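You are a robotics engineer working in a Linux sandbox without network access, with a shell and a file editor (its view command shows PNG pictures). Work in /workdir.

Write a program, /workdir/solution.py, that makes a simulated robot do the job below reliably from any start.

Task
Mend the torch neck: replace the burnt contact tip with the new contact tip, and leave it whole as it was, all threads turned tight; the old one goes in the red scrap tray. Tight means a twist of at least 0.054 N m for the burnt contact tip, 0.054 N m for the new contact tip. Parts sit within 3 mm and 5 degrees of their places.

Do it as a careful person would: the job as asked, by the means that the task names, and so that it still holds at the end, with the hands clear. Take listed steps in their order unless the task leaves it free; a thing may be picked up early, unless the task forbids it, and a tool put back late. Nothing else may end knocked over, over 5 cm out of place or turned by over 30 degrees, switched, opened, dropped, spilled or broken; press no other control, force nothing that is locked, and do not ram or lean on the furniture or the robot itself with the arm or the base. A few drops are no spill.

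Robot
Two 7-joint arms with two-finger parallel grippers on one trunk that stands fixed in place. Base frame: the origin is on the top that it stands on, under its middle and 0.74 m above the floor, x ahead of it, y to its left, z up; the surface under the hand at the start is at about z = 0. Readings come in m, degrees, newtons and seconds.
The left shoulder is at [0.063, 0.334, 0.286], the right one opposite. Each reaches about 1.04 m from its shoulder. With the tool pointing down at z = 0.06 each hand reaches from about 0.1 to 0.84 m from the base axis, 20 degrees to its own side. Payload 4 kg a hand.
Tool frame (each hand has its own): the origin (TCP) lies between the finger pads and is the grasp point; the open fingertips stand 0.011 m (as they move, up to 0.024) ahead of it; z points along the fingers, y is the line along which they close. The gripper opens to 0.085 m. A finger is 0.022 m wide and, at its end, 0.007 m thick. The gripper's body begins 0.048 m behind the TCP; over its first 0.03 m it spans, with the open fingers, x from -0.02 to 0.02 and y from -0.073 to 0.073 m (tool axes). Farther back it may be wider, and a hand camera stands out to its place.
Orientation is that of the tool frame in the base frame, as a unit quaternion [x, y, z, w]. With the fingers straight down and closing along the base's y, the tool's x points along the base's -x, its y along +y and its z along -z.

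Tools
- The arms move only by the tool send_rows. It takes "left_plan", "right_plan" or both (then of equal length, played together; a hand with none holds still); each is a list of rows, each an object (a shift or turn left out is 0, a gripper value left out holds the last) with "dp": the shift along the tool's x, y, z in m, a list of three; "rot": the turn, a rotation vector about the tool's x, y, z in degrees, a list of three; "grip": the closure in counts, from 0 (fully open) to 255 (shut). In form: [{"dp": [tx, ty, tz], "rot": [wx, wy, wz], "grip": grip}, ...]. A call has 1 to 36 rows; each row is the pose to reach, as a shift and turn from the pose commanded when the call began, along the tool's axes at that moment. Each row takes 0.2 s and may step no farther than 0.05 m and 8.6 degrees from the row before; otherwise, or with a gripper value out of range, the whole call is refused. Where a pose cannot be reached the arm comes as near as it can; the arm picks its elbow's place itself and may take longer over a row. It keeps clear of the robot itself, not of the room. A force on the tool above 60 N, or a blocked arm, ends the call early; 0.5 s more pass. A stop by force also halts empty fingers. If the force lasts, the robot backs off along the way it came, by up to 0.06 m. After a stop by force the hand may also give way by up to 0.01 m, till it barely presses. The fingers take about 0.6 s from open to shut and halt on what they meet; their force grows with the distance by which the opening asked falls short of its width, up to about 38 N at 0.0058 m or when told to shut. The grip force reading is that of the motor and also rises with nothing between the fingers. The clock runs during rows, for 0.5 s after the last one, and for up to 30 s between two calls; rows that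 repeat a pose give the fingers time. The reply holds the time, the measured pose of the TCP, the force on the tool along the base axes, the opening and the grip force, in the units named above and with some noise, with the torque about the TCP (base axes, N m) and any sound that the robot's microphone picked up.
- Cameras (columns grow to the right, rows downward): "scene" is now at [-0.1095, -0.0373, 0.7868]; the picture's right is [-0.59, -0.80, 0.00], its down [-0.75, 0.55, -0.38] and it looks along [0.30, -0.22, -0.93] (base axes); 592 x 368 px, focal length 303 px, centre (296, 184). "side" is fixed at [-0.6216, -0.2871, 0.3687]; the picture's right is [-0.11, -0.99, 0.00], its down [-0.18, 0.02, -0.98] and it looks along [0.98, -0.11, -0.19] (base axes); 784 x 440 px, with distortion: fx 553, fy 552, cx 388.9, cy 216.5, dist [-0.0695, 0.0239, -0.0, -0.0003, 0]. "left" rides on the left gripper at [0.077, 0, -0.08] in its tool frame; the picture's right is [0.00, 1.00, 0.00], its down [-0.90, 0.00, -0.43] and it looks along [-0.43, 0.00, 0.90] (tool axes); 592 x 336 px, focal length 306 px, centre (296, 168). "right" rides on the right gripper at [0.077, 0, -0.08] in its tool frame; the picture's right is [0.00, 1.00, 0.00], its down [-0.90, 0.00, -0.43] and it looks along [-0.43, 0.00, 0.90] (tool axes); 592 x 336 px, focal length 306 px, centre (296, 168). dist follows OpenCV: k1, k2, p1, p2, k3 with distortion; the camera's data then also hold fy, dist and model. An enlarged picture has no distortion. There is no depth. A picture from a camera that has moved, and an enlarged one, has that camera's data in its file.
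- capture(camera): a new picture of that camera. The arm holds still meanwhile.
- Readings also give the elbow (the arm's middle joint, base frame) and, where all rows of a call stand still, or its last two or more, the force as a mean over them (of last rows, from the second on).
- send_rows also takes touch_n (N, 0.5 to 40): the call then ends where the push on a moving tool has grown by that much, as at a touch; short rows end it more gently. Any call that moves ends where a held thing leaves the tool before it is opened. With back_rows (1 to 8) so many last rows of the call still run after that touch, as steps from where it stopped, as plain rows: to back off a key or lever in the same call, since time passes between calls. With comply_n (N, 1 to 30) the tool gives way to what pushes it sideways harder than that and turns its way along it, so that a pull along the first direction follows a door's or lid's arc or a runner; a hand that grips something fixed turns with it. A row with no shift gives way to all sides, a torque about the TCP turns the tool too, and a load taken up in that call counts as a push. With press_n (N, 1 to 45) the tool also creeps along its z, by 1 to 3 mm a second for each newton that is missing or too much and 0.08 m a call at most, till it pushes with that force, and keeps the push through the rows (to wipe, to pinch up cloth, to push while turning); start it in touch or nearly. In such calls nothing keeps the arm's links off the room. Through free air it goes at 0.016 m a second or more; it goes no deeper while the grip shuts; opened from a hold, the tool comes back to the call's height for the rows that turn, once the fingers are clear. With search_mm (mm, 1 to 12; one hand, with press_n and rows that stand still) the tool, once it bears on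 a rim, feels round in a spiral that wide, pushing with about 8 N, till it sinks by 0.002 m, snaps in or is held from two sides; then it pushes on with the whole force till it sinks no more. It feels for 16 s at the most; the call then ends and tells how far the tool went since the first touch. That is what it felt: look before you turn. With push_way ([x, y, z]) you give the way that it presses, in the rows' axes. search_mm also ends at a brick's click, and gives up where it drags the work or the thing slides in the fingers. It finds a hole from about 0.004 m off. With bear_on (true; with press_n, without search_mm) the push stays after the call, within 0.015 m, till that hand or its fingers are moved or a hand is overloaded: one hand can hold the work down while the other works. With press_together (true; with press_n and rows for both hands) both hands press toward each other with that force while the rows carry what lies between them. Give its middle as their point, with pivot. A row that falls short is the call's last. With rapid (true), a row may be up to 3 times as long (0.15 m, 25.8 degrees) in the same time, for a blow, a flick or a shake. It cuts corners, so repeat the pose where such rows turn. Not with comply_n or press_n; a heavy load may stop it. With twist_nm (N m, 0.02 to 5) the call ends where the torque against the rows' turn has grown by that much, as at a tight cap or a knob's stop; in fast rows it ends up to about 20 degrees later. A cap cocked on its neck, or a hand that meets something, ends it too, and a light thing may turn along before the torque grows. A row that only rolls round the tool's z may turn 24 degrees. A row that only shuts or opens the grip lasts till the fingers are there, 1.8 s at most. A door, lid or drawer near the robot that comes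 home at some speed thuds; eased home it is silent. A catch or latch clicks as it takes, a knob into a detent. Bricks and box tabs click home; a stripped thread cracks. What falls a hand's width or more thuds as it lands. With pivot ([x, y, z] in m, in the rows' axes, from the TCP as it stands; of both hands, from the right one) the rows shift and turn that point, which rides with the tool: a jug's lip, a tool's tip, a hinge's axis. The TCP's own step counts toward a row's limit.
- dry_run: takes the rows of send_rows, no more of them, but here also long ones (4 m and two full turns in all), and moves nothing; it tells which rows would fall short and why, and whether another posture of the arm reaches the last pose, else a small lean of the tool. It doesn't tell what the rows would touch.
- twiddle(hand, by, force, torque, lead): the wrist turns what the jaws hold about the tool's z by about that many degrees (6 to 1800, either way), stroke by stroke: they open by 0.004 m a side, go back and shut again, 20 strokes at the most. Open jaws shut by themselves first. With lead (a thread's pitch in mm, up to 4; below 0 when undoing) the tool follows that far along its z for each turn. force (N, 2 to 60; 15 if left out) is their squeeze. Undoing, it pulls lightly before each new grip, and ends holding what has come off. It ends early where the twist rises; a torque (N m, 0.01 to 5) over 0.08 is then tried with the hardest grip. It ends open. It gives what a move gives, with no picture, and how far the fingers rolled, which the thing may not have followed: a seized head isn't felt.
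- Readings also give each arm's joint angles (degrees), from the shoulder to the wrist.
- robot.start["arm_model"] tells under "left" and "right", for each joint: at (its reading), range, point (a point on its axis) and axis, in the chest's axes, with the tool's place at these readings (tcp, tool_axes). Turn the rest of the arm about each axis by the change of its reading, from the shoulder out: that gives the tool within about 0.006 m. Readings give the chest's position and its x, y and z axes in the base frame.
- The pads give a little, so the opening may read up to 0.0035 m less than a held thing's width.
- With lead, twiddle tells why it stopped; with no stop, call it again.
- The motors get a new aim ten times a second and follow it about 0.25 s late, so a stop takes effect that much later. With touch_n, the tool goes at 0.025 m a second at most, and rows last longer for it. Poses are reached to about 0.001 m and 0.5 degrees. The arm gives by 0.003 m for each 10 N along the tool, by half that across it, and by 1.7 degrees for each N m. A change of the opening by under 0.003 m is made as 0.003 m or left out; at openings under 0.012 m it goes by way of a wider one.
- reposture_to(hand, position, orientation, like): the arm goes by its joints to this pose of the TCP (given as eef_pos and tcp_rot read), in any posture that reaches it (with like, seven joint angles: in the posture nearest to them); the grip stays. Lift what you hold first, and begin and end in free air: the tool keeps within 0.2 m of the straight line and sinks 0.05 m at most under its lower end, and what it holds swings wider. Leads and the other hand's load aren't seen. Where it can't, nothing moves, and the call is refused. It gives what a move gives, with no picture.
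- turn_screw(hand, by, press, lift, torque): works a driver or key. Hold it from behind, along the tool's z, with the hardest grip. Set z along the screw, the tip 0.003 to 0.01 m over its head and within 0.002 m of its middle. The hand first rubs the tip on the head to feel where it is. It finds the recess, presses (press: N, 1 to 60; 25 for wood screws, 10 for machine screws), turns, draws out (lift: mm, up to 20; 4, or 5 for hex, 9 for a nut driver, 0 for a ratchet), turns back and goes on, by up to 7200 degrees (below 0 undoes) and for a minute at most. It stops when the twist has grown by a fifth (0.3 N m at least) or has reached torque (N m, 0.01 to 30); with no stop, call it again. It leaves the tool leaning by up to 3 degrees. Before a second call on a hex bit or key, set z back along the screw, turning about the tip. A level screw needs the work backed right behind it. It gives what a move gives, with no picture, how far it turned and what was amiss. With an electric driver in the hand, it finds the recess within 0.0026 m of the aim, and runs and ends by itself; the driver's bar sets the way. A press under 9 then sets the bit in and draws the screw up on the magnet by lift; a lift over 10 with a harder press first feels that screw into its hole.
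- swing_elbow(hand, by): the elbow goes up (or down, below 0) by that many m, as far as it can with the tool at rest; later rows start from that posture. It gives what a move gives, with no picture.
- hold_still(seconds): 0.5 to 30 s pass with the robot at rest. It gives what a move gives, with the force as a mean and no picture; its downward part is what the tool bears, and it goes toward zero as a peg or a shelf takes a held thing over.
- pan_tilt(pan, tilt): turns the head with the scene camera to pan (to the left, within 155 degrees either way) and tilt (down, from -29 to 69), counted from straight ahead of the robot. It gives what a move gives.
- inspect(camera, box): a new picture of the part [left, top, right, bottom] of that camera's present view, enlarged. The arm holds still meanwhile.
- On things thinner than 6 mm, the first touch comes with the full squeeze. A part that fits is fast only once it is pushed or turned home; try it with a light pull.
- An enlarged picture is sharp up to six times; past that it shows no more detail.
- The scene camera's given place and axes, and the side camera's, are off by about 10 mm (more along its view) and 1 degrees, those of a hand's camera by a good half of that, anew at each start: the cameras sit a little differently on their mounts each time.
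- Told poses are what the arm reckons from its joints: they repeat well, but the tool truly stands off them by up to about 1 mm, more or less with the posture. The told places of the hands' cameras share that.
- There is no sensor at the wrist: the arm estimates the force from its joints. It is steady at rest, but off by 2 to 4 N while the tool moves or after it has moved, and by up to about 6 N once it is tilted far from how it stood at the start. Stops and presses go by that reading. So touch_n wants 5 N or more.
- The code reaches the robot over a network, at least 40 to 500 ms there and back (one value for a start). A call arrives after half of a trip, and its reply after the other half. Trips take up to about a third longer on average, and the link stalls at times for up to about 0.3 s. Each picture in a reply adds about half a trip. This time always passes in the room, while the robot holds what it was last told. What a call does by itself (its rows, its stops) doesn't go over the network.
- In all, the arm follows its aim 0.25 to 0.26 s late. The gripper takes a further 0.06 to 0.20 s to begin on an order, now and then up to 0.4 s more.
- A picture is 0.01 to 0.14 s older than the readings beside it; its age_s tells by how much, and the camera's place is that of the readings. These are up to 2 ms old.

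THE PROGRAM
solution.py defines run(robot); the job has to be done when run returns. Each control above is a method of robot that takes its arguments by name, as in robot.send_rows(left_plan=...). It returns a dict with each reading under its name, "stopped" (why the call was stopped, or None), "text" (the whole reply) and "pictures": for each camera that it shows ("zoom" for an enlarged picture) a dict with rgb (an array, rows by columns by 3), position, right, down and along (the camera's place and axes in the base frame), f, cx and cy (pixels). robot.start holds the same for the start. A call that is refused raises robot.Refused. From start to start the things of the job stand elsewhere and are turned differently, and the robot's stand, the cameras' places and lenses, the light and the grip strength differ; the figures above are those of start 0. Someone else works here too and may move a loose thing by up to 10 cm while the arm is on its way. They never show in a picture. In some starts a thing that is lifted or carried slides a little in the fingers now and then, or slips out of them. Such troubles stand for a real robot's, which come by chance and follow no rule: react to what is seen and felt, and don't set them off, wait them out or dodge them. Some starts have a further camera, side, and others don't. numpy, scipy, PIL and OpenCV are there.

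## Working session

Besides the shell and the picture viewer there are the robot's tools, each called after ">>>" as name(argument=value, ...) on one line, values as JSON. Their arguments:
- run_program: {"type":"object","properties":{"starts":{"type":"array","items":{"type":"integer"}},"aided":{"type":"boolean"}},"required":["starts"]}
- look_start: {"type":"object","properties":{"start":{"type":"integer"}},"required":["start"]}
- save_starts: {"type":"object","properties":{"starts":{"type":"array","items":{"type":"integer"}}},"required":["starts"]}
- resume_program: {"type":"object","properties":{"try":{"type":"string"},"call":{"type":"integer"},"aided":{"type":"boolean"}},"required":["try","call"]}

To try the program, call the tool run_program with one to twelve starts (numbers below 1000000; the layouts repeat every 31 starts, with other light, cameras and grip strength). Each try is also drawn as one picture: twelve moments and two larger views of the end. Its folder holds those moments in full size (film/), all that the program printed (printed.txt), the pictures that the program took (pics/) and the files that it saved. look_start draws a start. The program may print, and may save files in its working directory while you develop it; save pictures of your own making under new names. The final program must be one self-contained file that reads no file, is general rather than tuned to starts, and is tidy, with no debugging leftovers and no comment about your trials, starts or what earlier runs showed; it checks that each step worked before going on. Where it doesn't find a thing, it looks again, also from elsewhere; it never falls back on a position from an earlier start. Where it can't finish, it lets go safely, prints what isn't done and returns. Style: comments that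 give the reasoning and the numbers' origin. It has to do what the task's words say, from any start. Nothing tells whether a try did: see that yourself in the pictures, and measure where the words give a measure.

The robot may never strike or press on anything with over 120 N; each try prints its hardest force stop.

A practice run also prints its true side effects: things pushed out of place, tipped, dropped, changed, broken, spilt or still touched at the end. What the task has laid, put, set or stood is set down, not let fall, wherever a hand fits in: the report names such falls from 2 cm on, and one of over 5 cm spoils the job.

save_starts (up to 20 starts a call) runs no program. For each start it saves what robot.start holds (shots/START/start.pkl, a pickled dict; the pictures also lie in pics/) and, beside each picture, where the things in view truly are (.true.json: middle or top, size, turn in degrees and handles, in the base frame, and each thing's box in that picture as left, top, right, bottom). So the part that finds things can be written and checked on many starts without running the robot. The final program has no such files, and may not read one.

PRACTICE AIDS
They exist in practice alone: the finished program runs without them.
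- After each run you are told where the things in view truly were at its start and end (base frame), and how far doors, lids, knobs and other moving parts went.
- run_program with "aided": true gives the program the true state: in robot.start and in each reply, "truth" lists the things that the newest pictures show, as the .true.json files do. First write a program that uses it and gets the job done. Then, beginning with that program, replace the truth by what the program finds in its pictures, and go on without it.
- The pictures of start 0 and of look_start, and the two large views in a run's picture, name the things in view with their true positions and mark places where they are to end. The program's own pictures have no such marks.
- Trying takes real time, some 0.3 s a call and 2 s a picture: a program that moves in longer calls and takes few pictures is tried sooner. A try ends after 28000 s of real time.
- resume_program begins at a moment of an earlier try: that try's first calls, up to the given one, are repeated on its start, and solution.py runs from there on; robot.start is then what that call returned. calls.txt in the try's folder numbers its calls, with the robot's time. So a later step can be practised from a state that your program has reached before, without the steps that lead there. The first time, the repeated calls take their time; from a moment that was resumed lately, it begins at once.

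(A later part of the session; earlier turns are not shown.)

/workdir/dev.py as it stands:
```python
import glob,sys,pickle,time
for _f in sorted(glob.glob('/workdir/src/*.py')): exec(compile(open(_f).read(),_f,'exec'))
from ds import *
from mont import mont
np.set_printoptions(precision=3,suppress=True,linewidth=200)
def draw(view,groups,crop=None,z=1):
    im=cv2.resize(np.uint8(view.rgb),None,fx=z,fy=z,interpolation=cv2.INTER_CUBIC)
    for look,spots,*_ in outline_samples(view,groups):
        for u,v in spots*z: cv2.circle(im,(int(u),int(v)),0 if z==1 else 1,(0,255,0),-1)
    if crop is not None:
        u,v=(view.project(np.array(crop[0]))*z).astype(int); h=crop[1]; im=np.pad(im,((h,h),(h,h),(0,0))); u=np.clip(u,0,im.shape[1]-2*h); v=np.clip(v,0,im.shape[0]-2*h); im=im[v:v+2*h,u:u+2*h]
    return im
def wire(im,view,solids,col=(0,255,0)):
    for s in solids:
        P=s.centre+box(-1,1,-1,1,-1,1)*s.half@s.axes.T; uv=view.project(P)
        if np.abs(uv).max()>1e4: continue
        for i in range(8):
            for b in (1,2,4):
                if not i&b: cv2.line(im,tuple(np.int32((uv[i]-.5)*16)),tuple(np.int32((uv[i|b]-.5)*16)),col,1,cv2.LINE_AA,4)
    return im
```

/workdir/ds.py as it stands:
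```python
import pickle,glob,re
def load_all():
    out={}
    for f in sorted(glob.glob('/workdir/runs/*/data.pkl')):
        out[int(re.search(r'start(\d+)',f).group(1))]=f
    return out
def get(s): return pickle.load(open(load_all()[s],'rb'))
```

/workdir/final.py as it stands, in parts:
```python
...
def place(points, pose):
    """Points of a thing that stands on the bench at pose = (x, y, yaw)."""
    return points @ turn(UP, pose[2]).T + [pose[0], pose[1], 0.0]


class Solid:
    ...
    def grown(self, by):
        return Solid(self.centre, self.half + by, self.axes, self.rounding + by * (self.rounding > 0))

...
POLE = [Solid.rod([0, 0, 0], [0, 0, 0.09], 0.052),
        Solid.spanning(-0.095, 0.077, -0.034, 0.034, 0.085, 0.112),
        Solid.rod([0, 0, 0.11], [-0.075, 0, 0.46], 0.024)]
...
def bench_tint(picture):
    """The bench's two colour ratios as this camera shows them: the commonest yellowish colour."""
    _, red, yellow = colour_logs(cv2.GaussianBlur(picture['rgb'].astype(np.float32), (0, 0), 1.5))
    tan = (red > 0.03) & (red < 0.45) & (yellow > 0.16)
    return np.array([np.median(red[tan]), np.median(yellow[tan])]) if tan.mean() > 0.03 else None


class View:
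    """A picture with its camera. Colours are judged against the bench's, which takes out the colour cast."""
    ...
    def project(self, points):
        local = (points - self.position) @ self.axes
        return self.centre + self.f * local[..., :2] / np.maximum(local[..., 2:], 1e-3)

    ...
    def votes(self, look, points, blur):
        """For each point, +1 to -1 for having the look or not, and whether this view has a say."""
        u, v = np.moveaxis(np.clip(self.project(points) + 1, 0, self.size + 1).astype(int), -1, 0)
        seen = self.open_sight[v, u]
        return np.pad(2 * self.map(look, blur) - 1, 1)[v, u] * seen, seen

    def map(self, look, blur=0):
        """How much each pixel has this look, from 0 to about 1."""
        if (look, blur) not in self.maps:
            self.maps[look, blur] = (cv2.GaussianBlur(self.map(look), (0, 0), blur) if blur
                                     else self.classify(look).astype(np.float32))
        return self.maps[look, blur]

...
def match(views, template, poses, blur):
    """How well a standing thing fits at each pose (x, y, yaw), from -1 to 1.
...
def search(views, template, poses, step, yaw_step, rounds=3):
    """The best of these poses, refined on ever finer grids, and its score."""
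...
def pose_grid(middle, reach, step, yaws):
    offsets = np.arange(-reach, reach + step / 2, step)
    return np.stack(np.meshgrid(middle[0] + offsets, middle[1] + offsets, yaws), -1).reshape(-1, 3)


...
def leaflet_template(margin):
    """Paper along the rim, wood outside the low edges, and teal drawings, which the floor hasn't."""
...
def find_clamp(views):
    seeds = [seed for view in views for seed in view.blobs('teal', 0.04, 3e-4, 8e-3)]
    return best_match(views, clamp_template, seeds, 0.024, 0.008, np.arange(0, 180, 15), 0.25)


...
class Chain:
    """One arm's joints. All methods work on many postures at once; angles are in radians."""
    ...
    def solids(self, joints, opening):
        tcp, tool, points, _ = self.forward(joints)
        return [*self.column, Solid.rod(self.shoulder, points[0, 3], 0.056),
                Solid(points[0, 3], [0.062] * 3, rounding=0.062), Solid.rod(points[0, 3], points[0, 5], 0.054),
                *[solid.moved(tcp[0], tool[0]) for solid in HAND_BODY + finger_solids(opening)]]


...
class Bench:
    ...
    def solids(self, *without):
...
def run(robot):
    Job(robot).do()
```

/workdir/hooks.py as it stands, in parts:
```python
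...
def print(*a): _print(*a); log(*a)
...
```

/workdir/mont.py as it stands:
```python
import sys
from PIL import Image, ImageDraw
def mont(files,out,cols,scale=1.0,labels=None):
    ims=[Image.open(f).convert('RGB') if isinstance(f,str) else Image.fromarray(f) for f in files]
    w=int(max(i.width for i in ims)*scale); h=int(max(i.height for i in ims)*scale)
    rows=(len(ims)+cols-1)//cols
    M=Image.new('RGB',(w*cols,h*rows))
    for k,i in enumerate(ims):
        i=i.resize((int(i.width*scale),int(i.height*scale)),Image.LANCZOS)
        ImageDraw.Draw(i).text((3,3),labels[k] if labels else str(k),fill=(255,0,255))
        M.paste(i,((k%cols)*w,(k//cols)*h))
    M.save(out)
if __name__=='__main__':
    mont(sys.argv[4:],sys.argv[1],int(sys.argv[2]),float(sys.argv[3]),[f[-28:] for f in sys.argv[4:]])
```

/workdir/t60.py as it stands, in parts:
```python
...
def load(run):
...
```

View /workdir/o.png

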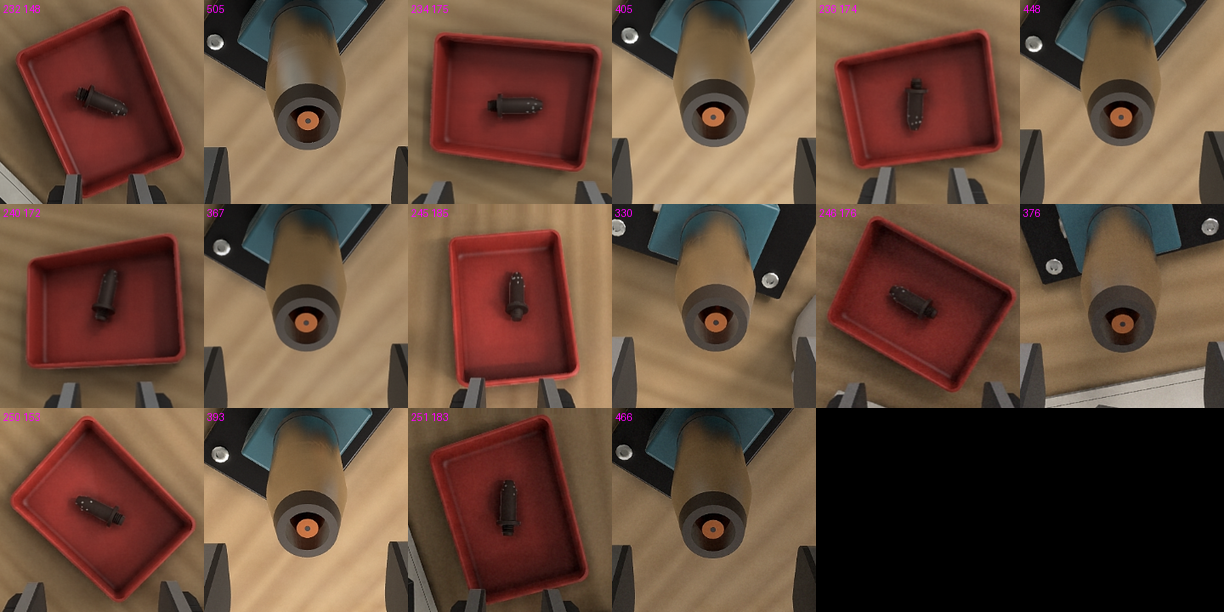

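>>> run_program(starts=[235,239,241,242,243,247,252,254], aided=true)

```text
start 235: the program ran to its end; ended at 635 s after 276 calls; force stops 0; side effects: none; picture: runs/074_start235/film.png
truly, at the start (base frame, m): new contact tip middle [0.084, 0.073, 0.008], turned -78.0 degrees; torch nozzle middle [0.11, -0.155, 0.103], turned 90.0 degrees; scrap top [0.014, 0.203, 0.004], turned 80.0 degrees
truly, at the end (base frame, m): new contact tip middle [0.11, -0.155, 0.119], turned 43.0 degrees; torch nozzle middle [0.11, -0.155, 0.103], turned -86.0 degrees; scrap top [0.015, 0.205, 0.004], turned 80.0 degrees; clamp bar middle [0.04, -0.61, 0.007], turned 88.0 degrees; star knob middle [0.04, -0.535, 0.016], turned 90.0 degrees; leaflet middle [-0.218, 0.001, 0.133], turned 78.0 degrees
DROP nozzle [ 0.195 -0.227  0.154]
![43] heard: thud
Setback: the nozzle slipped out of the fingers
DROP burnt contact tip [0.009 0.202 0.099]
Setback: the burnt contact tip slipped out of the fingers
DROP new contact tip [ 0.188 -0.045  0.054]
Setback: the new contact tip slipped out of the fingers
The torch neck is mended.
END 634.6 s 276 calls 0 refused; cpu 29 | wall 0.361 spots 2191 leaf [-2. -3.] -0.0 tray [-6.  1.] holder None turn it has come off its th laid neck [ 0.1 -0.2  0. ] rise new 5.2 turn the twist at the wrist rise new 1.3 laid rise noz 0.2

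start 239: the program ran to its end; ended at 1231 s after 685 calls; force stops 0; side effects: tn nozzle on the floor; picture: runs/074_start239/film.png
truly, at the start (base frame, m): new contact tip middle [0.087, -0.097, 0.008], turned -11.0 degrees; torch nozzle middle [0.11, -0.205, 0.103], turned 90.0 degrees; scrap top [0.089, 0.133, 0.004], turned 56.0 degrees
truly, at the end (base frame, m): gas diffuser middle [0.11, -0.205, 0.091], turned 90.0 degrees; new contact tip middle [0.11, -0.205, 0.119], turned -98.0 degrees; torch nozzle middle [0.35, 0.135, -0.701], turned 136.0 degrees; burnt contact tip middle [0.091, 0.113, 0.012], turned -30.0 degrees; scrap top [0.089, 0.133, 0.004], turned 56.0 degrees; clamp bar middle [0.04, -0.66, 0.007], turned 88.0 degrees; star knob middle [0.04, -0.585, 0.016], turned 90.0 degrees; red scrap tray middle [0.089, 0.133, 0.013], turned 56.0 degrees
DROP nozzle [ 0.158 -0.171  0.205]
![46] heard: thud, thud
![47] heard: thud, thud
Setback: the nozzle slipped out of the fingers
![173] stopped (left hand): the held thing left the tool; the commanded pose is now the measured one
Setback: the new contact tip slipped out of the fingers
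![191] stopped in row 2 (left hand): the held thing left the tool; the commanded pose is now the measured one
Setback: the new contact tip slipped out of the fingers
DROP new contact tip [ 0.226 -0.141  0.046]
Setback: the new contact tip slipped out of the fingers
Setback: the nozzle is no longer where it was
Setback: the nozzle is no longer where it was
Setback: didn't find the nozzle
Setback: didn't find the nozzle
Setback: the nozzle is no longer where it was
Setback: the nozzle is no longer where it was
Not done: put the nozzle back on
END 1230.8 s 685 calls 0 refused; cpu 96 | wall 0.372 spots 2489 leaf [-1.  2.] -0.1 tray [ 0. -4.] holder [1. 0.] turn it has come off its th laid neck [ 0.1 -0.3  0. ] rise new 5.0 turn the twist at the wrist rise new 0.4

start 241: the program ran to its end; ended at 1357 s after 630 calls; force stops 0; side effects: tn burnt on the floor; picture: runs/074_start241/film.png
truly, at the start (base frame, m): new contact tip middle [0.097, -0.1, 0.018], turned -157.0 degrees; torch nozzle middle [0.11, -0.055, 0.103], turned 90.0 degrees; scrap top [0.194, 0.092, 0.004], turned 85.0 degrees; red scrap tray middle [0.194, 0.092, 0.013], turned 85.0 degrees
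truly, at the end (base frame, m): new contact tip middle [0.11, -0.055, 0.119], turned 174.0 degrees; torch nozzle middle [0.11, -0.055, 0.103], turned 79.0 degrees; scrap top [0.194, 0.092, 0.004], turned 85.0 degrees; red scrap tray middle [0.194, 0.092, 0.013], turned 85.0 degrees; clamp bar middle [0.04, -0.51, 0.007], turned 88.0 degrees; leaflet middle [-0.218, 0.035, 0.133], turned 84.0 degrees; star knob middle [0.04, -0.435, 0.016], turned 90.0 degrees; leaflet middle [-0.289, -0.805, 0.133], turned 90.0 degrees; long square tube middle [0.05, -1.01, 0.015], turned 178.0 degrees
DROP nozzle [ 0.166 -0.183  0.099]
Setback: the nozzle slipped out of the fingers
DROP burnt contact tip [ 0.116 -0.053  0.155]
![81] heard: thud
Setback: the burnt contact tip slipped out of the fingers
Setback: didn't find the burnt contact tip
Setback: didn't find the burnt contact tip
Setback: didn't find the burnt contact tip
Setback: didn't find the burnt contact tip
Setback: didn't find the burnt contact tip
DROP new contact tip [ 0.093 -0.1    0.057]
Setback: the new contact tip slipped out of the fingers
Not done: put the burnt tip in the scrap tray
END 1356.5 s 630 calls 0 refused; cpu 99 | wall 0.360 spots 2348 leaf [ 68. 829.] -6.5 tray [-1.  1.] holder [-0. -1.] turn it has come off its th rise bur None rise bur None rise bur None rise bur None rise bur None neck [ 0.1  0.2 -0. ] rise new 5.0 turn the twist at the wrist rise new 0.7 rise noz 0.2

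start 242: the program ran to its end; ended at 718 s after 304 calls; force stops 0; side effects: none; picture: runs/074_start242/film.png
truly, at the start (base frame, m): new contact tip middle [0.139, -0.137, 0.018], turned -101.0 degrees; torch nozzle middle [0.11, -0.155, 0.103], turned 90.0 degrees; scrap top [0.123, 0.146, 0.004], turned 103.0 degrees
truly, at the end (base frame, m): gas diffuser middle [0.109, -0.155, 0.091], turned 90.0 degrees; new contact tip middle [0.11, -0.155, 0.119], turned 11.0 degrees; torch nozzle middle [0.11, -0.155, 0.103], turned 91.0 degrees; scrap top [0.128, 0.142, 0.004], turned 103.0 degrees; clamp bar middle [0.04, -0.61, 0.007], turned 88.0 degrees; star knob middle [0.04, -0.535, 0.016], turned 90.0 degrees; red scrap tray middle [0.128, 0.142, 0.013], turned 103.0 degrees; leaflet middle [-0.213, 0.051, 0.133], turned 80.0 degrees
DROP nozzle [ 0.108 -0.154  0.216]
![48] heard: thud
Setback: the nozzle slipped out of the fingers
DROP burnt contact tip [ 0.148 -0.013  0.157]
![103] heard: thud
Setback: the burnt contact tip slipped out of the fingers
Setback: the burnt contact tip slipped out of the fingers
DROP new contact tip [ 0.149 -0.141  0.047]
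Setback: the new contact tip slipped out of the fingers
The torch neck is mended.
END 717.4 s 304 calls 0 refused; cpu 42 | wall 0.370 spots 2551 leaf [-6. -5.] 0.7 tray [-6.  1.] holder [-2. -1.] rise noz 12.0 turn it has come off its th laid neck [-0.1  0.4 -0. ] rise new 5.6 turn the twist at the wrist rise new 1.4 rise noz 0.4

start 243: the program ran to its end; ended at 711 s after 286 calls; force stops 0; side effects: none; picture: runs/074_start243/film.png
truly, at the start (base frame, m): new contact tip middle [0.188, -0.029, 0.008], turned 64.0 degrees; torch nozzle middle [0.11, -0.155, 0.103], turned 90.0 degrees; scrap top [0.043, 0.156, 0.004], turned 72.0 degrees
truly, at the end (base frame, m): gas diffuser middle [0.11, -0.155, 0.091], turned 90.0 degrees; new contact tip middle [0.11, -0.155, 0.119], turned 2.0 degrees; torch nozzle middle [0.11, -0.155, 0.103], turned -179.0 degrees; scrap top [0.043, 0.156, 0.004], turned 72.0 degrees; clamp bar middle [0.04, -0.61, 0.007], turned 88.0 degrees; star knob middle [0.04, -0.535, 0.016], turned 90.0 degrees; red scrap tray middle [0.043, 0.156, 0.013], turned 72.0 degrees; leaflet middle [-0.22, 0.093, 0.133], turned 73.0 degrees
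DROP nozzle [ 0.18  -0.229  0.118]
Setback: the nozzle slipped out of the fingers
DROP burnt contact tip [ 0.096 -0.091  0.159]
![80] heard: thud
Setback: the burnt contact tip slipped out of the fingers
DROP new contact tip [0.178 0.028 0.077]
Setback: the new contact tip slipped out of the fingers
Setback: the nozzle is no longer where it was
The torch neck is mended.
END 711.3 s 286 calls 0 refused; cpu 31 | wall 0.379 spots 2588 leaf [-4. -0.] 0.6 tray [0. 1.] holder [-1. -0.] turn it has come off its th laid neck [-0.2  0.4 -0. ] rise new 5.8 turn the twist at the wrist rise new 1.3 rise noz 0.9

start 247: the program ran to its end; ended at 864 s after 339 calls; force stops 0; side effects: none; picture: runs/074_start247/film.png
truly, at the start (base frame, m): new contact tip middle [0.019, -0.177, 0.008], turned -55.0 degrees; torch nozzle middle [0.11, -0.155, 0.103], turned 90.0 degrees; scrap top [0.135, 0.168, 0.004], turned 68.0 degrees
truly, at the end (base frame, m): new contact tip middle [0.11, -0.155, 0.119], turned 22.0 degrees; torch nozzle middle [0.11, -0.155, 0.103], turned -144.0 degrees; burnt contact tip middle [0.136, 0.17, 0.012], turned -36.0 degrees; scrap top [0.135, 0.168, 0.004], turned 68.0 degrees; clamp bar middle [0.04, -0.61, 0.007], turned 88.0 degrees; star knob middle [0.04, -0.535, 0.016], turned 90.0 degrees; leaflet middle [-0.178, 0.003, 0.133], turned 86.0 degrees; red scrap tray middle [0.135, 0.168, 0.013], turned 68.0 degrees
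DROP burnt contact tip [ 0.108 -0.158  0.16 ]
Setback: the burnt contact tip slipped out of the fingers
![95] stopped: the jaws are shut, and hold nothing
Setback: missed the burnt contact tip
DROP new contact tip [ 0.208 -0.165  0.054]
Setback: the new contact tip slipped out of the fingers
DROP nozzle [ 0.157 -0.05   0.135]
![272] heard: thud
Setback: the nozzle slipped out of the fingers
The torch neck is mended.
END 864.0 s 339 calls 0 refused; cpu 28 | leaf None tray [-2. -8.] holder [-0. -2.] turn it has come off its th rise bur -3.5 turn the jaws are shut, and rise bur None laid neck [ 0.1  0.7 -0. ] rise new 5.9 turn the twist at the wrist rise new 2.0 laid rise noz 0.9

start 252: the program ran to its end; ended at 841 s after 496 calls; force stops 0; side effects: tn tip on the floor; picture: runs/074_start252/film.png
truly, at the start (base frame, m): new contact tip middle [0.189, -0.073, 0.008], turned -179.0 degrees; torch nozzle middle [0.11, -0.155, 0.103], turned 90.0 degrees; scrap top [0.047, 0.183, 0.004], turned 89.0 degrees
truly, at the end (base frame, m): gas diffuser middle [0.11, -0.155, 0.091], turned 90.0 degrees; new contact tip middle [0.768, -0.122, -0.732], turned 87.0 degrees; torch nozzle middle [0.19, -0.255, 0.039], turned 99.0 degrees; scrap top [0.047, 0.183, 0.004], turned 89.0 degrees; red scrap tray middle [0.047, 0.183, 0.013], turned 89.0 degrees; clamp bar middle [0.04, -0.61, 0.007], turned 88.0 degrees; leaflet middle [-0.176, -0.068, 0.133], turned 90.0 degrees; star knob middle [0.04, -0.535, 0.016], turned 90.0 degrees
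DROP burnt contact tip [0.077 0.094 0.133]
![82] heard: thud
Setback: the burnt contact tip slipped out of the fingers
DROP new contact tip [ 0.281 -0.091  0.049]
![138] heard: thud, thud
Setback: the new contact tip slipped out of the fingers
Setback: didn't find the new contact tip
Setback: didn't find the new contact tip
Setback: didn't find the new contact tip
Setback: didn't find the new contact tip
Setback: didn't find the new contact tip
Not done: screw the new tip in tight; put the nozzle back on
END 841.0 s 496 calls 0 refused; cpu 92 | wall 0.365 spots 2101 leaf [-2. -6.] 0.3 tray [-0. -3.] holder None turn it has come off its th

start 254: the program ran to its end; ended at 623 s after 269 calls; force stops 0; side effects: none; picture: runs/074_start254/film.png
truly, at the start (base frame, m): new contact tip middle [0.204, -0.048, 0.008], turned -88.0 degrees; torch nozzle middle [0.11, -0.155, 0.103], turned 90.0 degrees; scrap top [0.062, 0.141, 0.004], turned 96.0 degrees
truly, at the end (base frame, m): new contact tip middle [0.11, -0.155, 0.119], turned -128.0 degrees; torch nozzle middle [0.11, -0.155, 0.103], turned 93.0 degrees; clamp bar middle [0.04, -0.61, 0.007], turned 88.0 degrees; star knob middle [0.04, -0.535, 0.016], turned 90.0 degrees; red scrap tray middle [0.062, 0.141, 0.013], turned 96.0 degrees
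DROP burnt contact tip [ 0.111 -0.138  0.171]
![82] heard: thud
Setback: the burnt contact tip slipped out of the fingers
DROP new contact tip [ 0.212 -0.114  0.045]
Setback: the new contact tip slipped out of the fingers
DROP nozzle [ 0.109 -0.151  0.21 ]
Setback: the nozzle slipped out of the fingers
The torch neck is mended.
END 623.3 s 269 calls 0 refused; cpu 27 | wall 0.398 spots 2851 leaf [ 0. -1.] 3.1 tray [-11.   0.] holder [1. 0.] turn it has come off its th rise bur None laid neck [-0.1 -0.6  0. ] rise new 5.1 turn the twist at the wrist rise new 1.4 rise noz 12.0 rise noz 0.4
```

```bash
cd /workdir && grep -v "fit " runs/074_start252/log.txt | cut -c1-150 | sed -n '/pick_up new/,/DROP new/p' | head -30; head -32 runs/074_start247/log.txt | cut -c1-220; ls runs/074_start247/pics | head -24 | tr '\n' ' '
```

```text
> pick_up new contact tip
> look_at
  [125] 290s repos 0  [ 0.1738 -0.0726  0.1178] [ 0.3 -0.  -0.1] w 0.026 F [0.0, 0.5, 0.2] q [ 74  29   0 108   0  44 -74]
> look_again new contact tip
  [127] inspect left
> take new contact tip
  [128] 295s repos 0  [ 0.1609 -0.0735  0.0647] [  0.7 -22.8   1.6] w 0.026 F [0.3, -0.1, 1.5] q [  93   37    1  114   38   38 -126]
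> look_again new contact tip
  [131] inspect left
  [132] 298s send_ 5  [ 0.1689 -0.0735  0.045 ] [  0.7 -22.8   1.6] w 0.026 F [0.8, 0.0, 0.1] q [  93   39    2  114   40   34 -127]
  [133] 300s send_ 10 {'touch_n': 8} [ 0.177  -0.0737  0.028 ] [  0.7 -22.8   1.6] w 0.026 F [1.1, 0.6, 1.4] q [  93   42    4  114   41   32 -128]
  [134] 301s send_ 1  [ 0.176  -0.0737  0.0286] [  0.6 -23.3   1.6] w 0.0125 F [1.2, 0.6, 1.0] q [  94   42    4  115   41   32 -129]
  [135] 302s send_ 2  [ 0.1653 -0.0738  0.0539] [  0.6 -23.2   1.6] w 0.0125 F [-0.3, -0.8, 0.2] q [  94   38    3  114   39   36 -127]
> lay_out new contact tip
> set_down
  [136] 306s repos 0  [ 0.2523 -0.106   0.0758] [  0.9 -21.9  19.3] w 0.0125 F [0.4, -0.5, -2.0] q [  82   38    3  105   34   38 -126]
  [137] 309s repos 0  [ 0.2716 -0.0918  0.0706] [  5.  -14.8 -12.9] w 0.0125 F [-0.3, -0.1, 0.2] q [ 75  39   2 101  21  42 -76]
DROP new contact tip [ 0.281 -0.091  0.049]
> survey
> park
  [1] 6s repos 0  [ 0.4597 -0.0105  0.4096] [  0.  -0. 180.] w 0.0853 F [0.0, 0.0, 0.1] q [ 41  31   2  45  -1 104 140]
> scene_views
  [3] capture scene
  [4] inspect scene
> scene_views
  [6] capture scene
> scene_views
  [8] capture scene
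> calibrate
  [9] 20s repos 0  [ 0.11   -0.1472  0.2897] [  0.1  -0.3 140.2] w 0.0853 F [-0.3, 1.4, -0.6] q [ 82  24  -3  78   2  77 135]
  [12] capture left
  [14] inspect left
  [15] 30s repos 0  [ 0.1101 -0.1476  0.2095] [   0.1   -0.1 -155. ] w 0.0853 F [1.7, 0.6, 0.9] q [83 28 -2 88  1 64 70]
  [17] capture left
  [19] inspect left
  [20] 37s repos 0  [ 0.1043 -0.1144  0.2706] [   7.1    1.6 -128.4] w 0.0853 F [0.2, 0.9, 0.4] q [82 26 -2 80  0 81 44]
  [21] 39s repos 0  [ 0.1039 -0.1281  0.2923] [   3.4   -0.3 -111. ] w 0.0853 F [0.0, 0.9, 0.2] q [86 24  2 79  0 81 27]
  [22] 42s repos 0  [ 0.1113 -0.1473  0.29  ] [ -0.2  -0.  -89.7] w 0.0853 F [1.1, 0.9, 1.2] q [82 24 -2 78  1 77  5]
  [24] capture left
  [26] inspect left
   cal [-1.5367  6.6952  0.4939] [ 0.3215 -0.6338 -0.2644] [ 0.1102 -0.1553 90.4214] 0.8888888888888888
   bench ('clamp', array([ 0.1102, -0.1553, 90.4214])) ('leaflet', None) ('holder', array([0.0899, 0.0035, 1.25  ])) ('tray', array([ 0.1335,  0.1598, 65.625 ])) 1913
> get_ready
> locate new contact tip
> look_at
  [27] 49s repos 0  [ 0.0794 -0.1013  0.3264] [ -0.8  -0.9 -94.9] w 0.0853 F [0.5, 0.5, 0.5] q [85 16 -4 84  2 79  6]
  [28] 52s repos 0  [ 0.0356 -0.0994  0.1992] [   9.6   -2.  -135.5] w 0.0853 F [-0.6, 1.6, 0.2] q [94 29  0 89  1 72 41]
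  [29] 54s repos 0  [ 0.0257 -0.1738  0.1351] [   0.1   -0.1 -149.9] w 0.0853 F [-0.5, 0.5, 0.4] q [92 36 -2 89  2 55 55]
  [31] capture left
  [33] inspect left
000_left.json 000_left.png 000_right.json 000_right.png 000_scene.json 000_scene.png 000_side.json 000_side.png 004_scene.json 004_scene.png 005_zoom.json 005_zoom.png 007_scene.json 007_scene.png 009_scene.json 009_scene.png 014_left.json 014_left.png 016_zoom.json 016_zoom.png 020_left.json 020_left.png 022_zoom.json 022_zoom.png 
```

```bash
cd /workdir && python3 - <<'EOF'
import glob,cv2
from mont import mont
ims=[];lab=[]
for r in ('074_start247','074_start252'):
    for f in sorted(glob.glob(f'runs/{r}/pics/*_scene.png'))[:8]:
        ims.append(cv2.imread(f)[...,::-1]); lab.append(r[-3:]+' '+f[-13:-10])
mont(ims[:16],'o.png',4,0.7,lab[:16])
EOF
```

```text
(no output)
```

View /workdir/o.png

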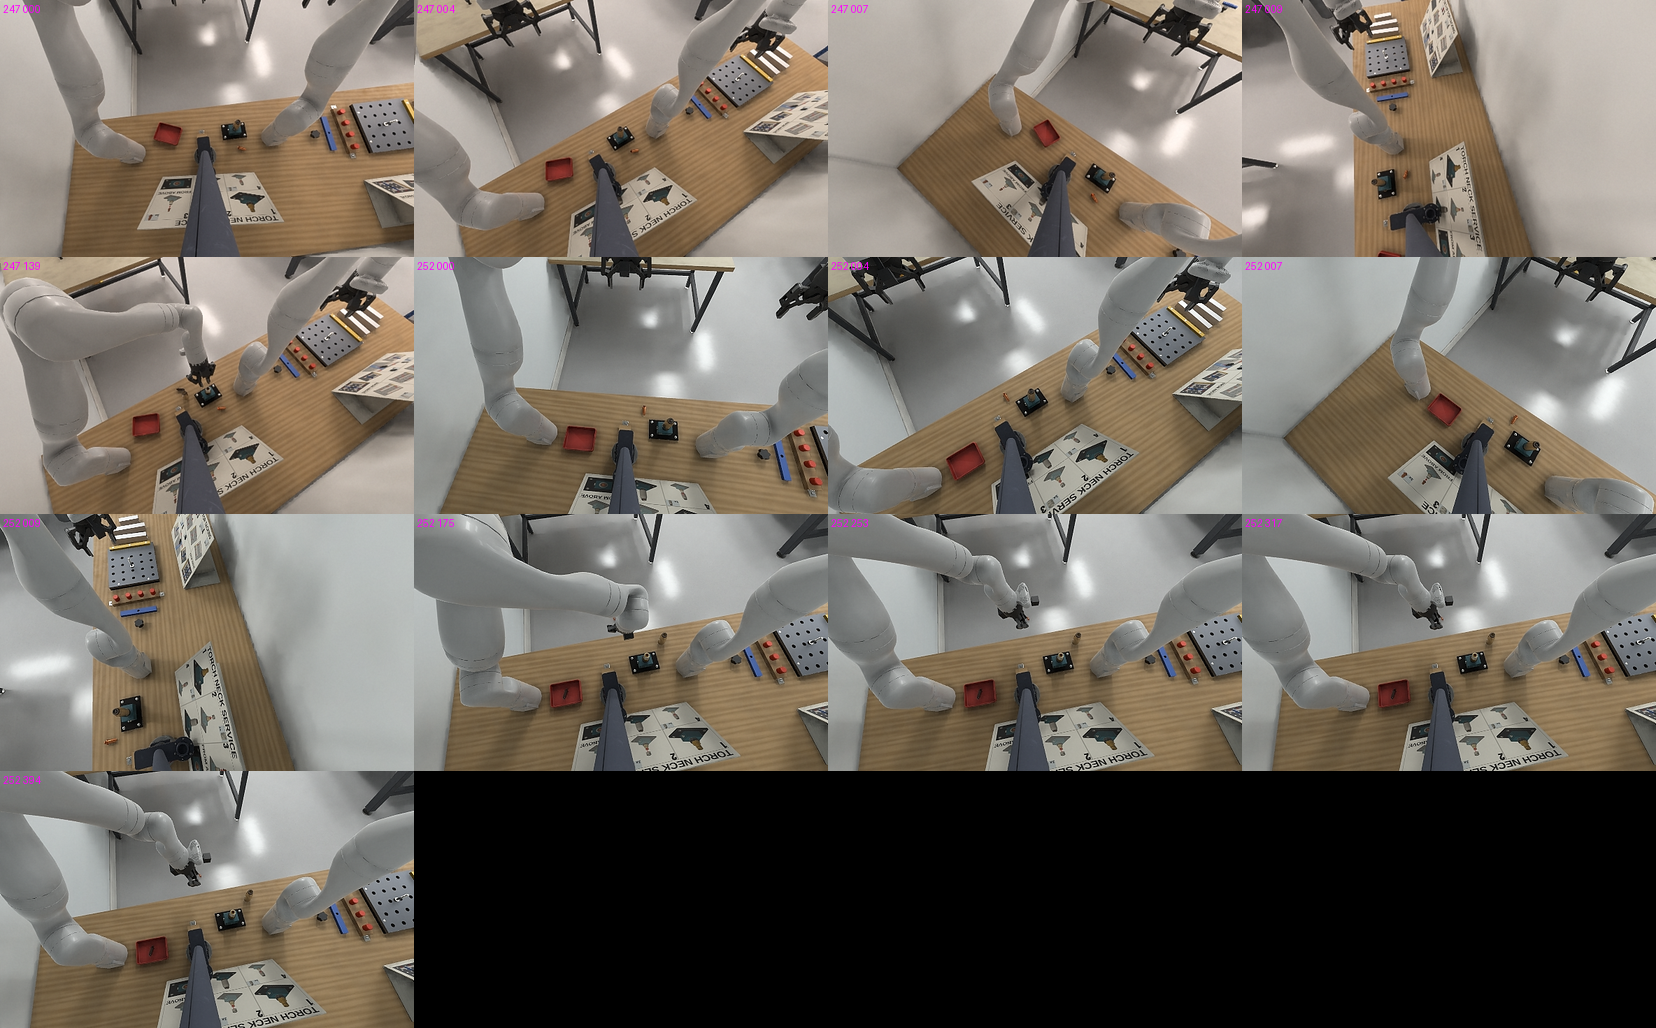

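```bash
cd /workdir && cat runs/074_start247/pics/004_scene.json; echo; cat runs/074_start247/pics/005_zoom.json; echo; head -c 600 runs/074_start247/calls.txt; echo; grep -l "leaf None\|'leaflet', None" runs/0[4-7]*/log.txt; ls -d runs/06* | cut -c6-8 | uniq -c | tr '\n' ' '; ls shots | wc -l
```

```text
{"position": [-0.1076, -0.0342, 0.7868], "right": [-0.5468, -0.8372, 0.0], "down": [-0.7762, 0.5069, -0.3749], "along": [0.3139, -0.205, -0.927], "f": 239.3, "cx": 296.0, "cy": 184.0, "age_s": 0.02}
{"position": [-0.1076, -0.0342, 0.7868], "right": [-0.5468, -0.8372, 0.0], "down": [-0.7762, 0.5069, -0.3749], "along": [0.3139, -0.205, -0.927], "f": 633.6, "cx": 303.9, "cy": 145.6, "age_s": 0.013}
1 6.3 s reposture_to
2 8.2 s pan_tilt
3 8.6 s capture
4 9.4 s inspect
5 12.2 s pan_tilt
6 12.8 s capture
7 16.2 s pan_tilt
8 16.7 s capture
9 20.4 s reposture_to
10 20.9 s dry_run
11 22.5 s hold_still
12 23.1 s capture
13 24.8 s hold_still
14 25.3 s inspect
15 30.1 s reposture_to
16 31.6 s hold_still
17 32.1 s capture
18 33.9 s hold_still
19 34.4 s inspect
20 37.2 s reposture_to
21 39.4 s reposture_to
22 41.8 s reposture_to
23 43.4 s hold_still
24 43.9 s capture
25 45.8 s hold_still
26 46.3 s inspect
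27 49.1 s reposture_to
28 52.1 s reposture_to
29 54.2 s reposture_to
30 55.8 s hold_still
31 5
runs/074_start247/log.txt
      1 060       1 061       1 062      10 063       2 064      12 065       1 066       1 067       1 068       2 069 31
```

```bash
cd /workdir && cat > t66.py <<'EOF'
from dev import *
import glob,re,pickle,json
from multiprocessing import Pool
ST={L:pickle.load(open(f'shots/{L}/start.pkl','rb')) for L in range(31)}
def pic(f):
    p=json.load(open(f[:-4]+'.json')); p['rgb']=np.ascontiguousarray(cv2.imread(f)[...,::-1]); return p
def survey_views(run):
    L=int(run.split('start')[1])%31; st=ST[L]; KL,KR=Chain(st,'left'),Chain(st,'right')
    arms=KL.solids(np.radians(st['left_joint angles']),.085)+KR.solids(np.radians([-90,8,0,97,0,75,st['right_joint angles'][6]]),.085)
    tint=bench_tint(pic(run+'/pics/000_scene.png'))
    def mk(f):
        v=View(pic(f),tint); v.screens=[s.grown(.006) for s in POLE+arms]; return v
    S=sorted(glob.glob(run+'/pics/0[01]*_scene.png'))[1:4]; Z=sorted(glob.glob(run+'/pics/00*_zoom.png'))[0]
    ahead=[mk(S[0]),mk(Z)]; clamp=find_clamp(ahead); out=[]
    for f in S[1:]:
        v=mk(f); seen,score=search([v],clamp_template,pose_grid(clamp,.056,.008,clamp[2:]),.008,2)
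        if score>.25: v.position+=(clamp-seen)*[1,1,0]
        out.append(v)
    return out+ahead,clamp
def leaflet_poses(clamp):
    poses = pose_grid(clamp, 0.5, 0.025, np.arange(0, 360, 10))
    to_work = clamp[:2] - poses[:, :2]
    ahead = to_work[:, 0] * np.sin(np.radians(poses[:, 2])) - to_work[:, 1] * np.cos(np.radians(poses[:, 2]))
    return poses[ahead>.04]
def one(run):
    V,clamp=survey_views(run); pose,score=search(V[:3],leaflet_template,leaflet_poses(clamp),.025,10,rounds=4)
    return run,clamp,pose,score
RUNS=[r for r in sorted(glob.glob('runs/06[35]_*')+glob.glob('runs/07*_*')+glob.glob('runs/05[2-9]_*')) if glob.glob(r+'/pics/009_scene.png')]
if __name__=='__main__':
    with Pool(2) as P: R=P.map(one,RUNS)
    pickle.dump(R,open('leaf.pkl','wb')); R.sort(key=lambda r:r[3]); print(len(R))
    for r in R[:14]: print(r[0],int(r[0].split('start')[1])%31,r[1],r[2],round(r[3],2))
    print(np.round([r[3] for r in R],2))
EOF
export OMP_NUM_THREADS=1 OPENBLAS_NUM_THREADS=1; time python3 t66.py
```

```text
78
runs/074_start247 30 [ 0.114 -0.177 90.   ] [-0.061 -0.034 85.625] 0.25
runs/071_start247 30 [ 0.114 -0.177 90.   ] [-0.067 -0.027 86.25 ] 0.25
runs/072_start237 20 [  0.029  -0.179 135.   ] [  0.315  -0.157 333.75 ] 0.35
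runs/072_start249 1 [ 0.126 -0.13  90.   ] [ -0.076  -0.078 100.   ] 0.35
runs/070_start237 20 [  0.028  -0.179 135.   ] [  0.334  -0.159 335.   ] 0.36
runs/071_start249 1 [ 0.126 -0.13  90.   ] [ -0.079  -0.077 100.   ] 0.36
runs/063_start220 3 [  0.028  -0.171 135.   ] [  0.278  -0.235 318.125] 0.37
runs/065_start222 5 [  0.006  -0.187 135.   ] [  0.319  -0.215 329.375] 0.37
runs/052_start206 20 [  0.029  -0.181 135.   ] [  0.342  -0.158 335.625] 0.37
runs/073_start250 2 [  0.04   -0.17  136.875] [  0.279  -0.074 328.125] 0.38
runs/065_start229 12 [ 0.113 -0.164 90.   ] [ -0.117   0.103 100.   ] 0.38
runs/063_start219 2 [  0.015  -0.184 135.   ] [  0.264  -0.092 331.875] 0.38
runs/065_start232 15 [  0.016  -0.184 133.125] [  0.207  -0.256 312.5  ] 0.39
runs/073_start232 15 [  0.016  -0.184 133.125] [  0.204  -0.254 311.875] 0.39
[0.25 0.25 0.35 0.35 0.36 0.36 0.37 0.37 0.37 0.38 0.38 0.38 0.39 0.39 0.39 0.39 0.39 0.4  0.4  0.4  0.4  0.4  0.4  0.4  0.4  0.4  0.4  0.4  0.41 0.41 0.41 0.41 0.41 0.41 0.42 0.42 0.42 0.42 0.43
 0.43 0.43 0.43 0.43 0.43 0.43 0.43 0.44 0.44 0.44 0.45 0.45 0.45 0.45 0.45 0.45 0.45 0.45 0.45 0.46 0.46 0.46 0.46 0.47 0.47 0.47 0.48 0.48 0.48 0.48 0.48 0.48 0.49 0.49 0.49 0.5  0.5  0.5  0.51]
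real	0m35.040s
user	0m59.942s
sys	0m4.453s
```

```bash
cd /workdir && cat > t67.py <<'EOF'
from t66 import *
R=sorted(pickle.load(open('leaf.pkl','rb')),key=lambda r:r[3]); ims=[]
for run,clamp,pose,score in R[:1]+R[2:4]+R[-1:]:
    V,_=survey_views(run); V=V[:3]; T=leaflet_template(.003)
    print(run,round(score,2),[round(float(match(V,[g],pose[None],.0018)[0]),2) for g in T])
    P=leaflet_poses(clamp); P=P[np.linalg.norm(P[:,:2]-pose[:2],axis=1)>.12]
    print('   other',search(V,leaflet_template,P,.025,10,rounds=4))
    for v in V[:2]:
        im=np.uint8(v.rgb).copy()
        for pts,look in T:
            p=place(pts,pose); vote,seen=v.votes(look,p,1)
            for u,a,s in zip(v.project(p),vote,seen): cv2.circle(im,tuple(np.int32(u)),1,(0,0,255) if not s else (0,255,0) if a>0 else (255,0,0),-1)
        ims.append(im)
    ims.append(np.uint8(np.dstack([V[0].map('wood'),V[0].map('near teal'),V[0].map('teal')])*255))
mont(ims,'o.png',3,1.0)
EOF
export OMP_NUM_THREADS=1 OPENBLAS_NUM_THREADS=1; python3 t67.py
```

```text
runs/074_start247 0.25 [0.39, -0.18, 0.65, 0.86, -0.47]
   other (array([  0.008,   0.271, 279.375]), np.float64(0.269784876704216))
runs/072_start237 0.35 [0.15, 0.12, 0.99, 0.71, -0.2]
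   other (array([  0.234,   0.115, 246.875]), np.float64(0.23490791618824006))
runs/072_start249 0.35 [0.69, 0.26, 0.37, 0.51, -0.07]
   other (array([  0.037,  -0.414, 225.   ]), np.float64(0.35022906456142666))
runs/063_start213 0.51 [0.68, 0.83, 0.5, 0.83, -0.26]
   other (array([ -0.002,  -0.482, 230.625]), np.float64(0.29777501448988913))
```

View /workdir/o.png

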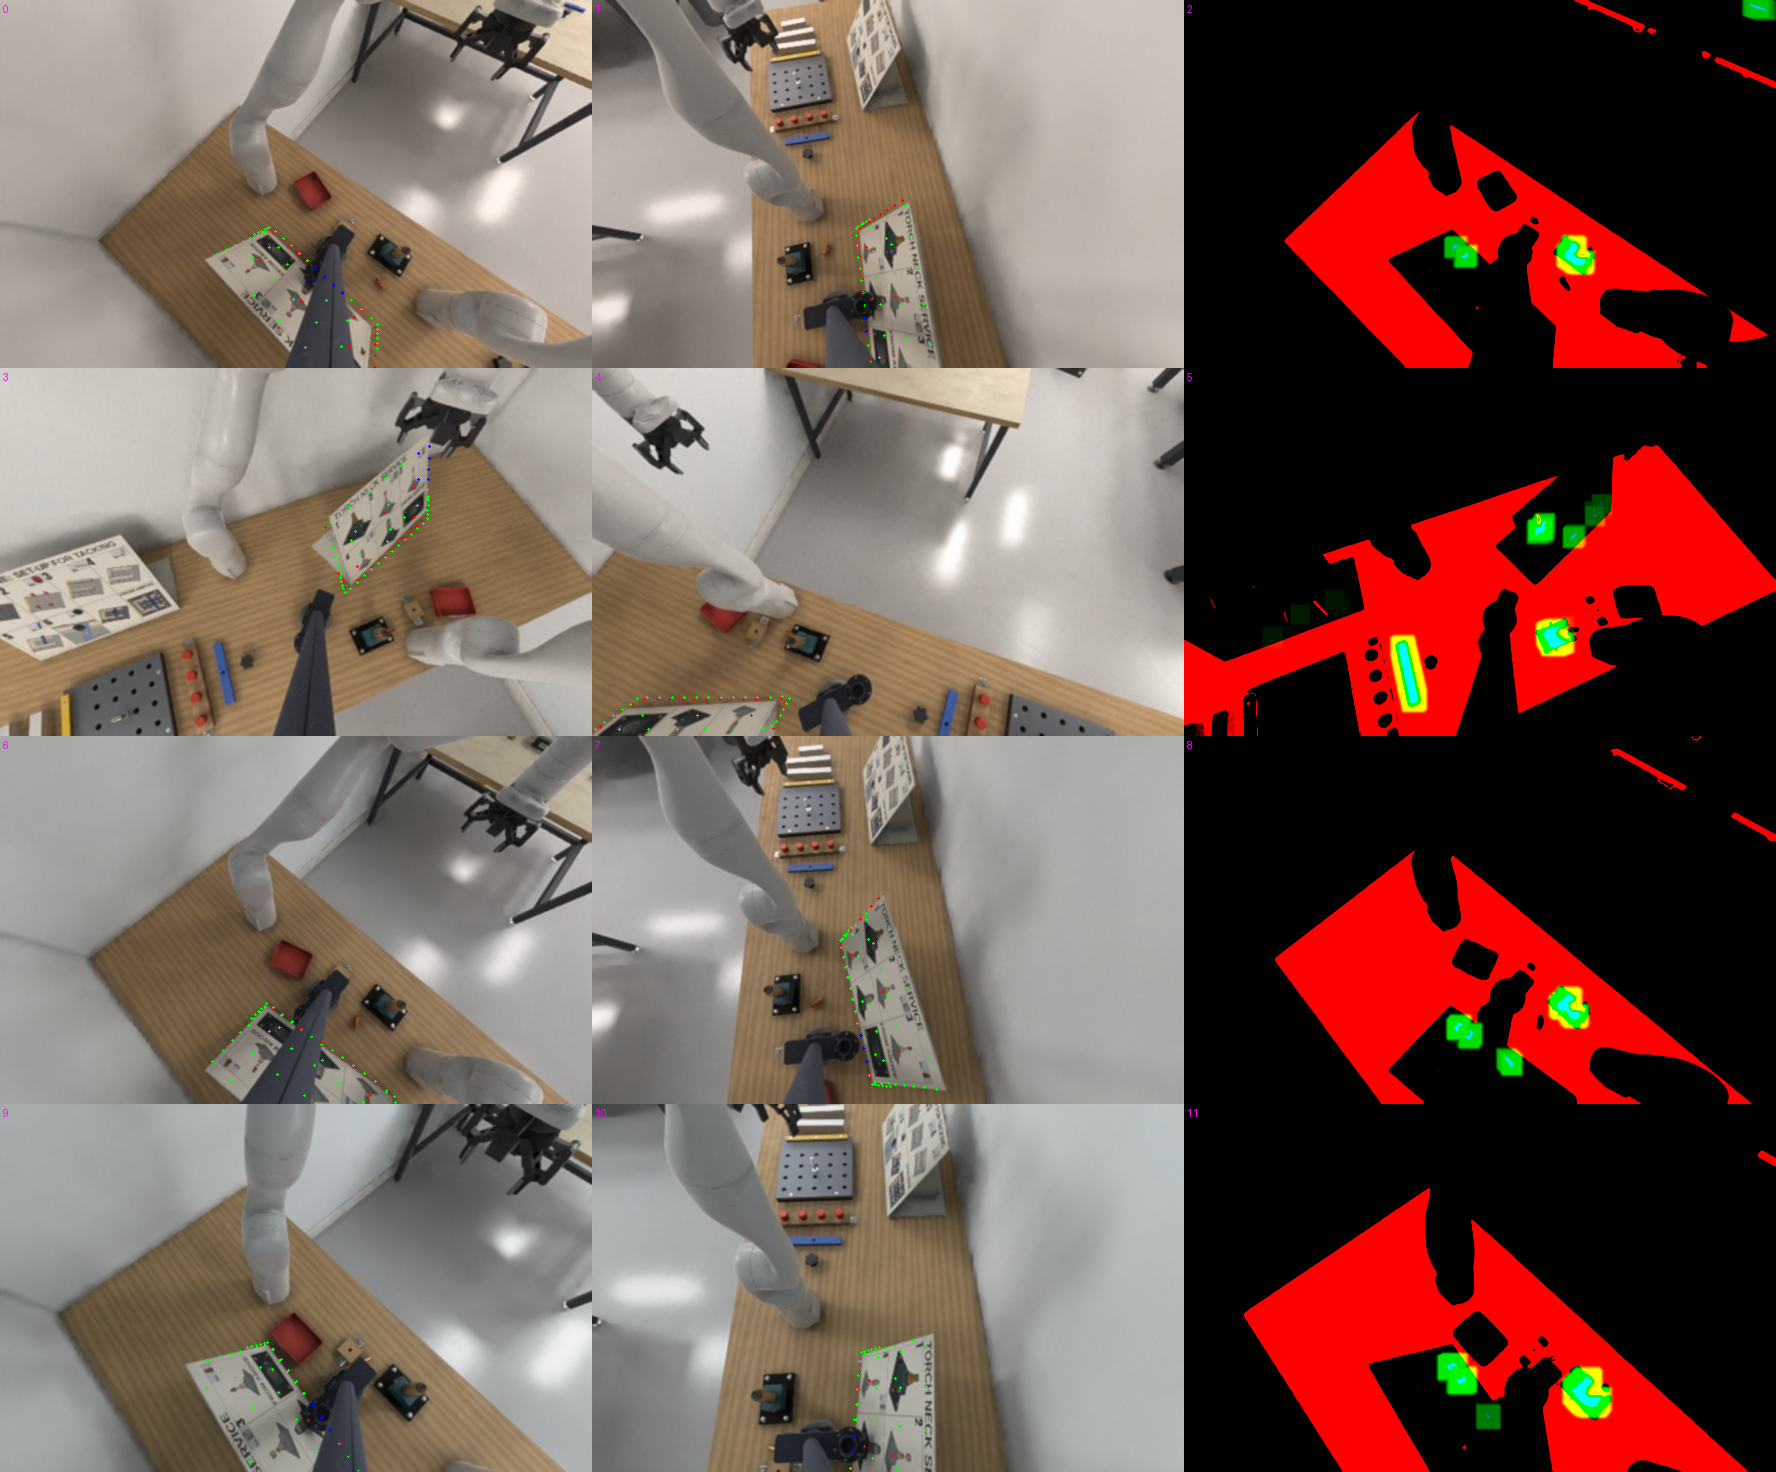

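```bash
cd /workdir && cat > t68.py <<'EOF'
from t66 import *
R=sorted(pickle.load(open('leaf.pkl','rb')),key=lambda r:r[3])
def two(r):
    run,clamp,pose,score=r; V,_=survey_views(run); V=V[:3]; P=leaflet_poses(clamp)
    near=(np.linalg.norm(P[:,:2]-pose[:2],axis=1)<.12)&(np.abs((P[:,2]-pose[2]+180)%360-180)<25)
    p0,s0=search(V,leaflet_template,P[near],.025,10,rounds=0); q0,f0=search(V,leaflet_template,P[~near],.025,10,rounds=0)
    out=[s0,f0]
    for k in (1,2):
        p,s=search(V,leaflet_template,p0[None],.025,10,rounds=k); out+=[s,search(V,leaflet_template,q0[None],.025,10,rounds=k)[1]]
    return run,out,p-pose,q0
if __name__=='__main__':
    with Pool(2) as P: O=P.map(two,R)
    A=np.array([o[1] for o in O]); print('min',A.min(0),'med',np.median(A,0),'max',A.max(0))
    for o in sorted(O,key=lambda o:o[1][0]-o[1][1])[:10]: print(o[0],int(o[0].split('start')[1])%31,np.round(o[1],2),o[2],o[3])
EOF
export OMP_NUM_THREADS=1 OPENBLAS_NUM_THREADS=1; time python3 t68.py
```

```text
min [0.376 0.266 0.36  0.263 0.318 0.242] med [0.509 0.316 0.513 0.321 0.463 0.322] max [0.715 0.384 0.72  0.375 0.575 0.379]
runs/074_start247 30 [0.38 0.31 0.36 0.26 0.32 0.25] [-0.006  0.006 -0.625] [  0.039   0.273 290.   ]
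runs/071_start247 30 [0.38 0.31 0.36 0.26 0.32 0.25] [ 0.    0.   -1.25] [  0.039   0.273 290.   ]
runs/070_start239 22 [0.44 0.36 0.57 0.35 0.51 0.31] [-0.002 -0.005 -1.25 ] [-0.07  -0.132 30.   ]
runs/074_start239 22 [0.45 0.36 0.57 0.35 0.51 0.31] [-0.002 -0.005 -1.25 ] [-0.07  -0.132 30.   ]
runs/072_start244 27 [0.43 0.33 0.51 0.32 0.46 0.33] [-0.005 -0.005 -1.875] [  0.005  -0.476 230.   ]
runs/071_start244 27 [0.43 0.33 0.49 0.32 0.46 0.36] [-0.003  0.002  0.625] [  0.005  -0.476 230.   ]
runs/065_start227 10 [0.45 0.33 0.53 0.32 0.47 0.31] [0.002 0.003 1.25 ] [  0.057  -0.535 220.   ]
runs/052_start208 22 [0.48 0.36 0.5  0.35 0.49 0.36] [0.    0.003 0.625] [  0.025  -0.518 230.   ]
runs/063_start213 27 [0.45 0.33 0.52 0.31 0.53 0.3 ] [0.003 0.002 1.25 ] [ -0.     -0.499 230.   ]
runs/074_start252 4 [0.46 0.33 0.52 0.35 0.52 0.36] [ 0.002 -0.003 -1.25 ] [ -0.001  -0.479 230.   ]
real	0m31.551s
user	0m58.275s
sys	0m2.918s
```

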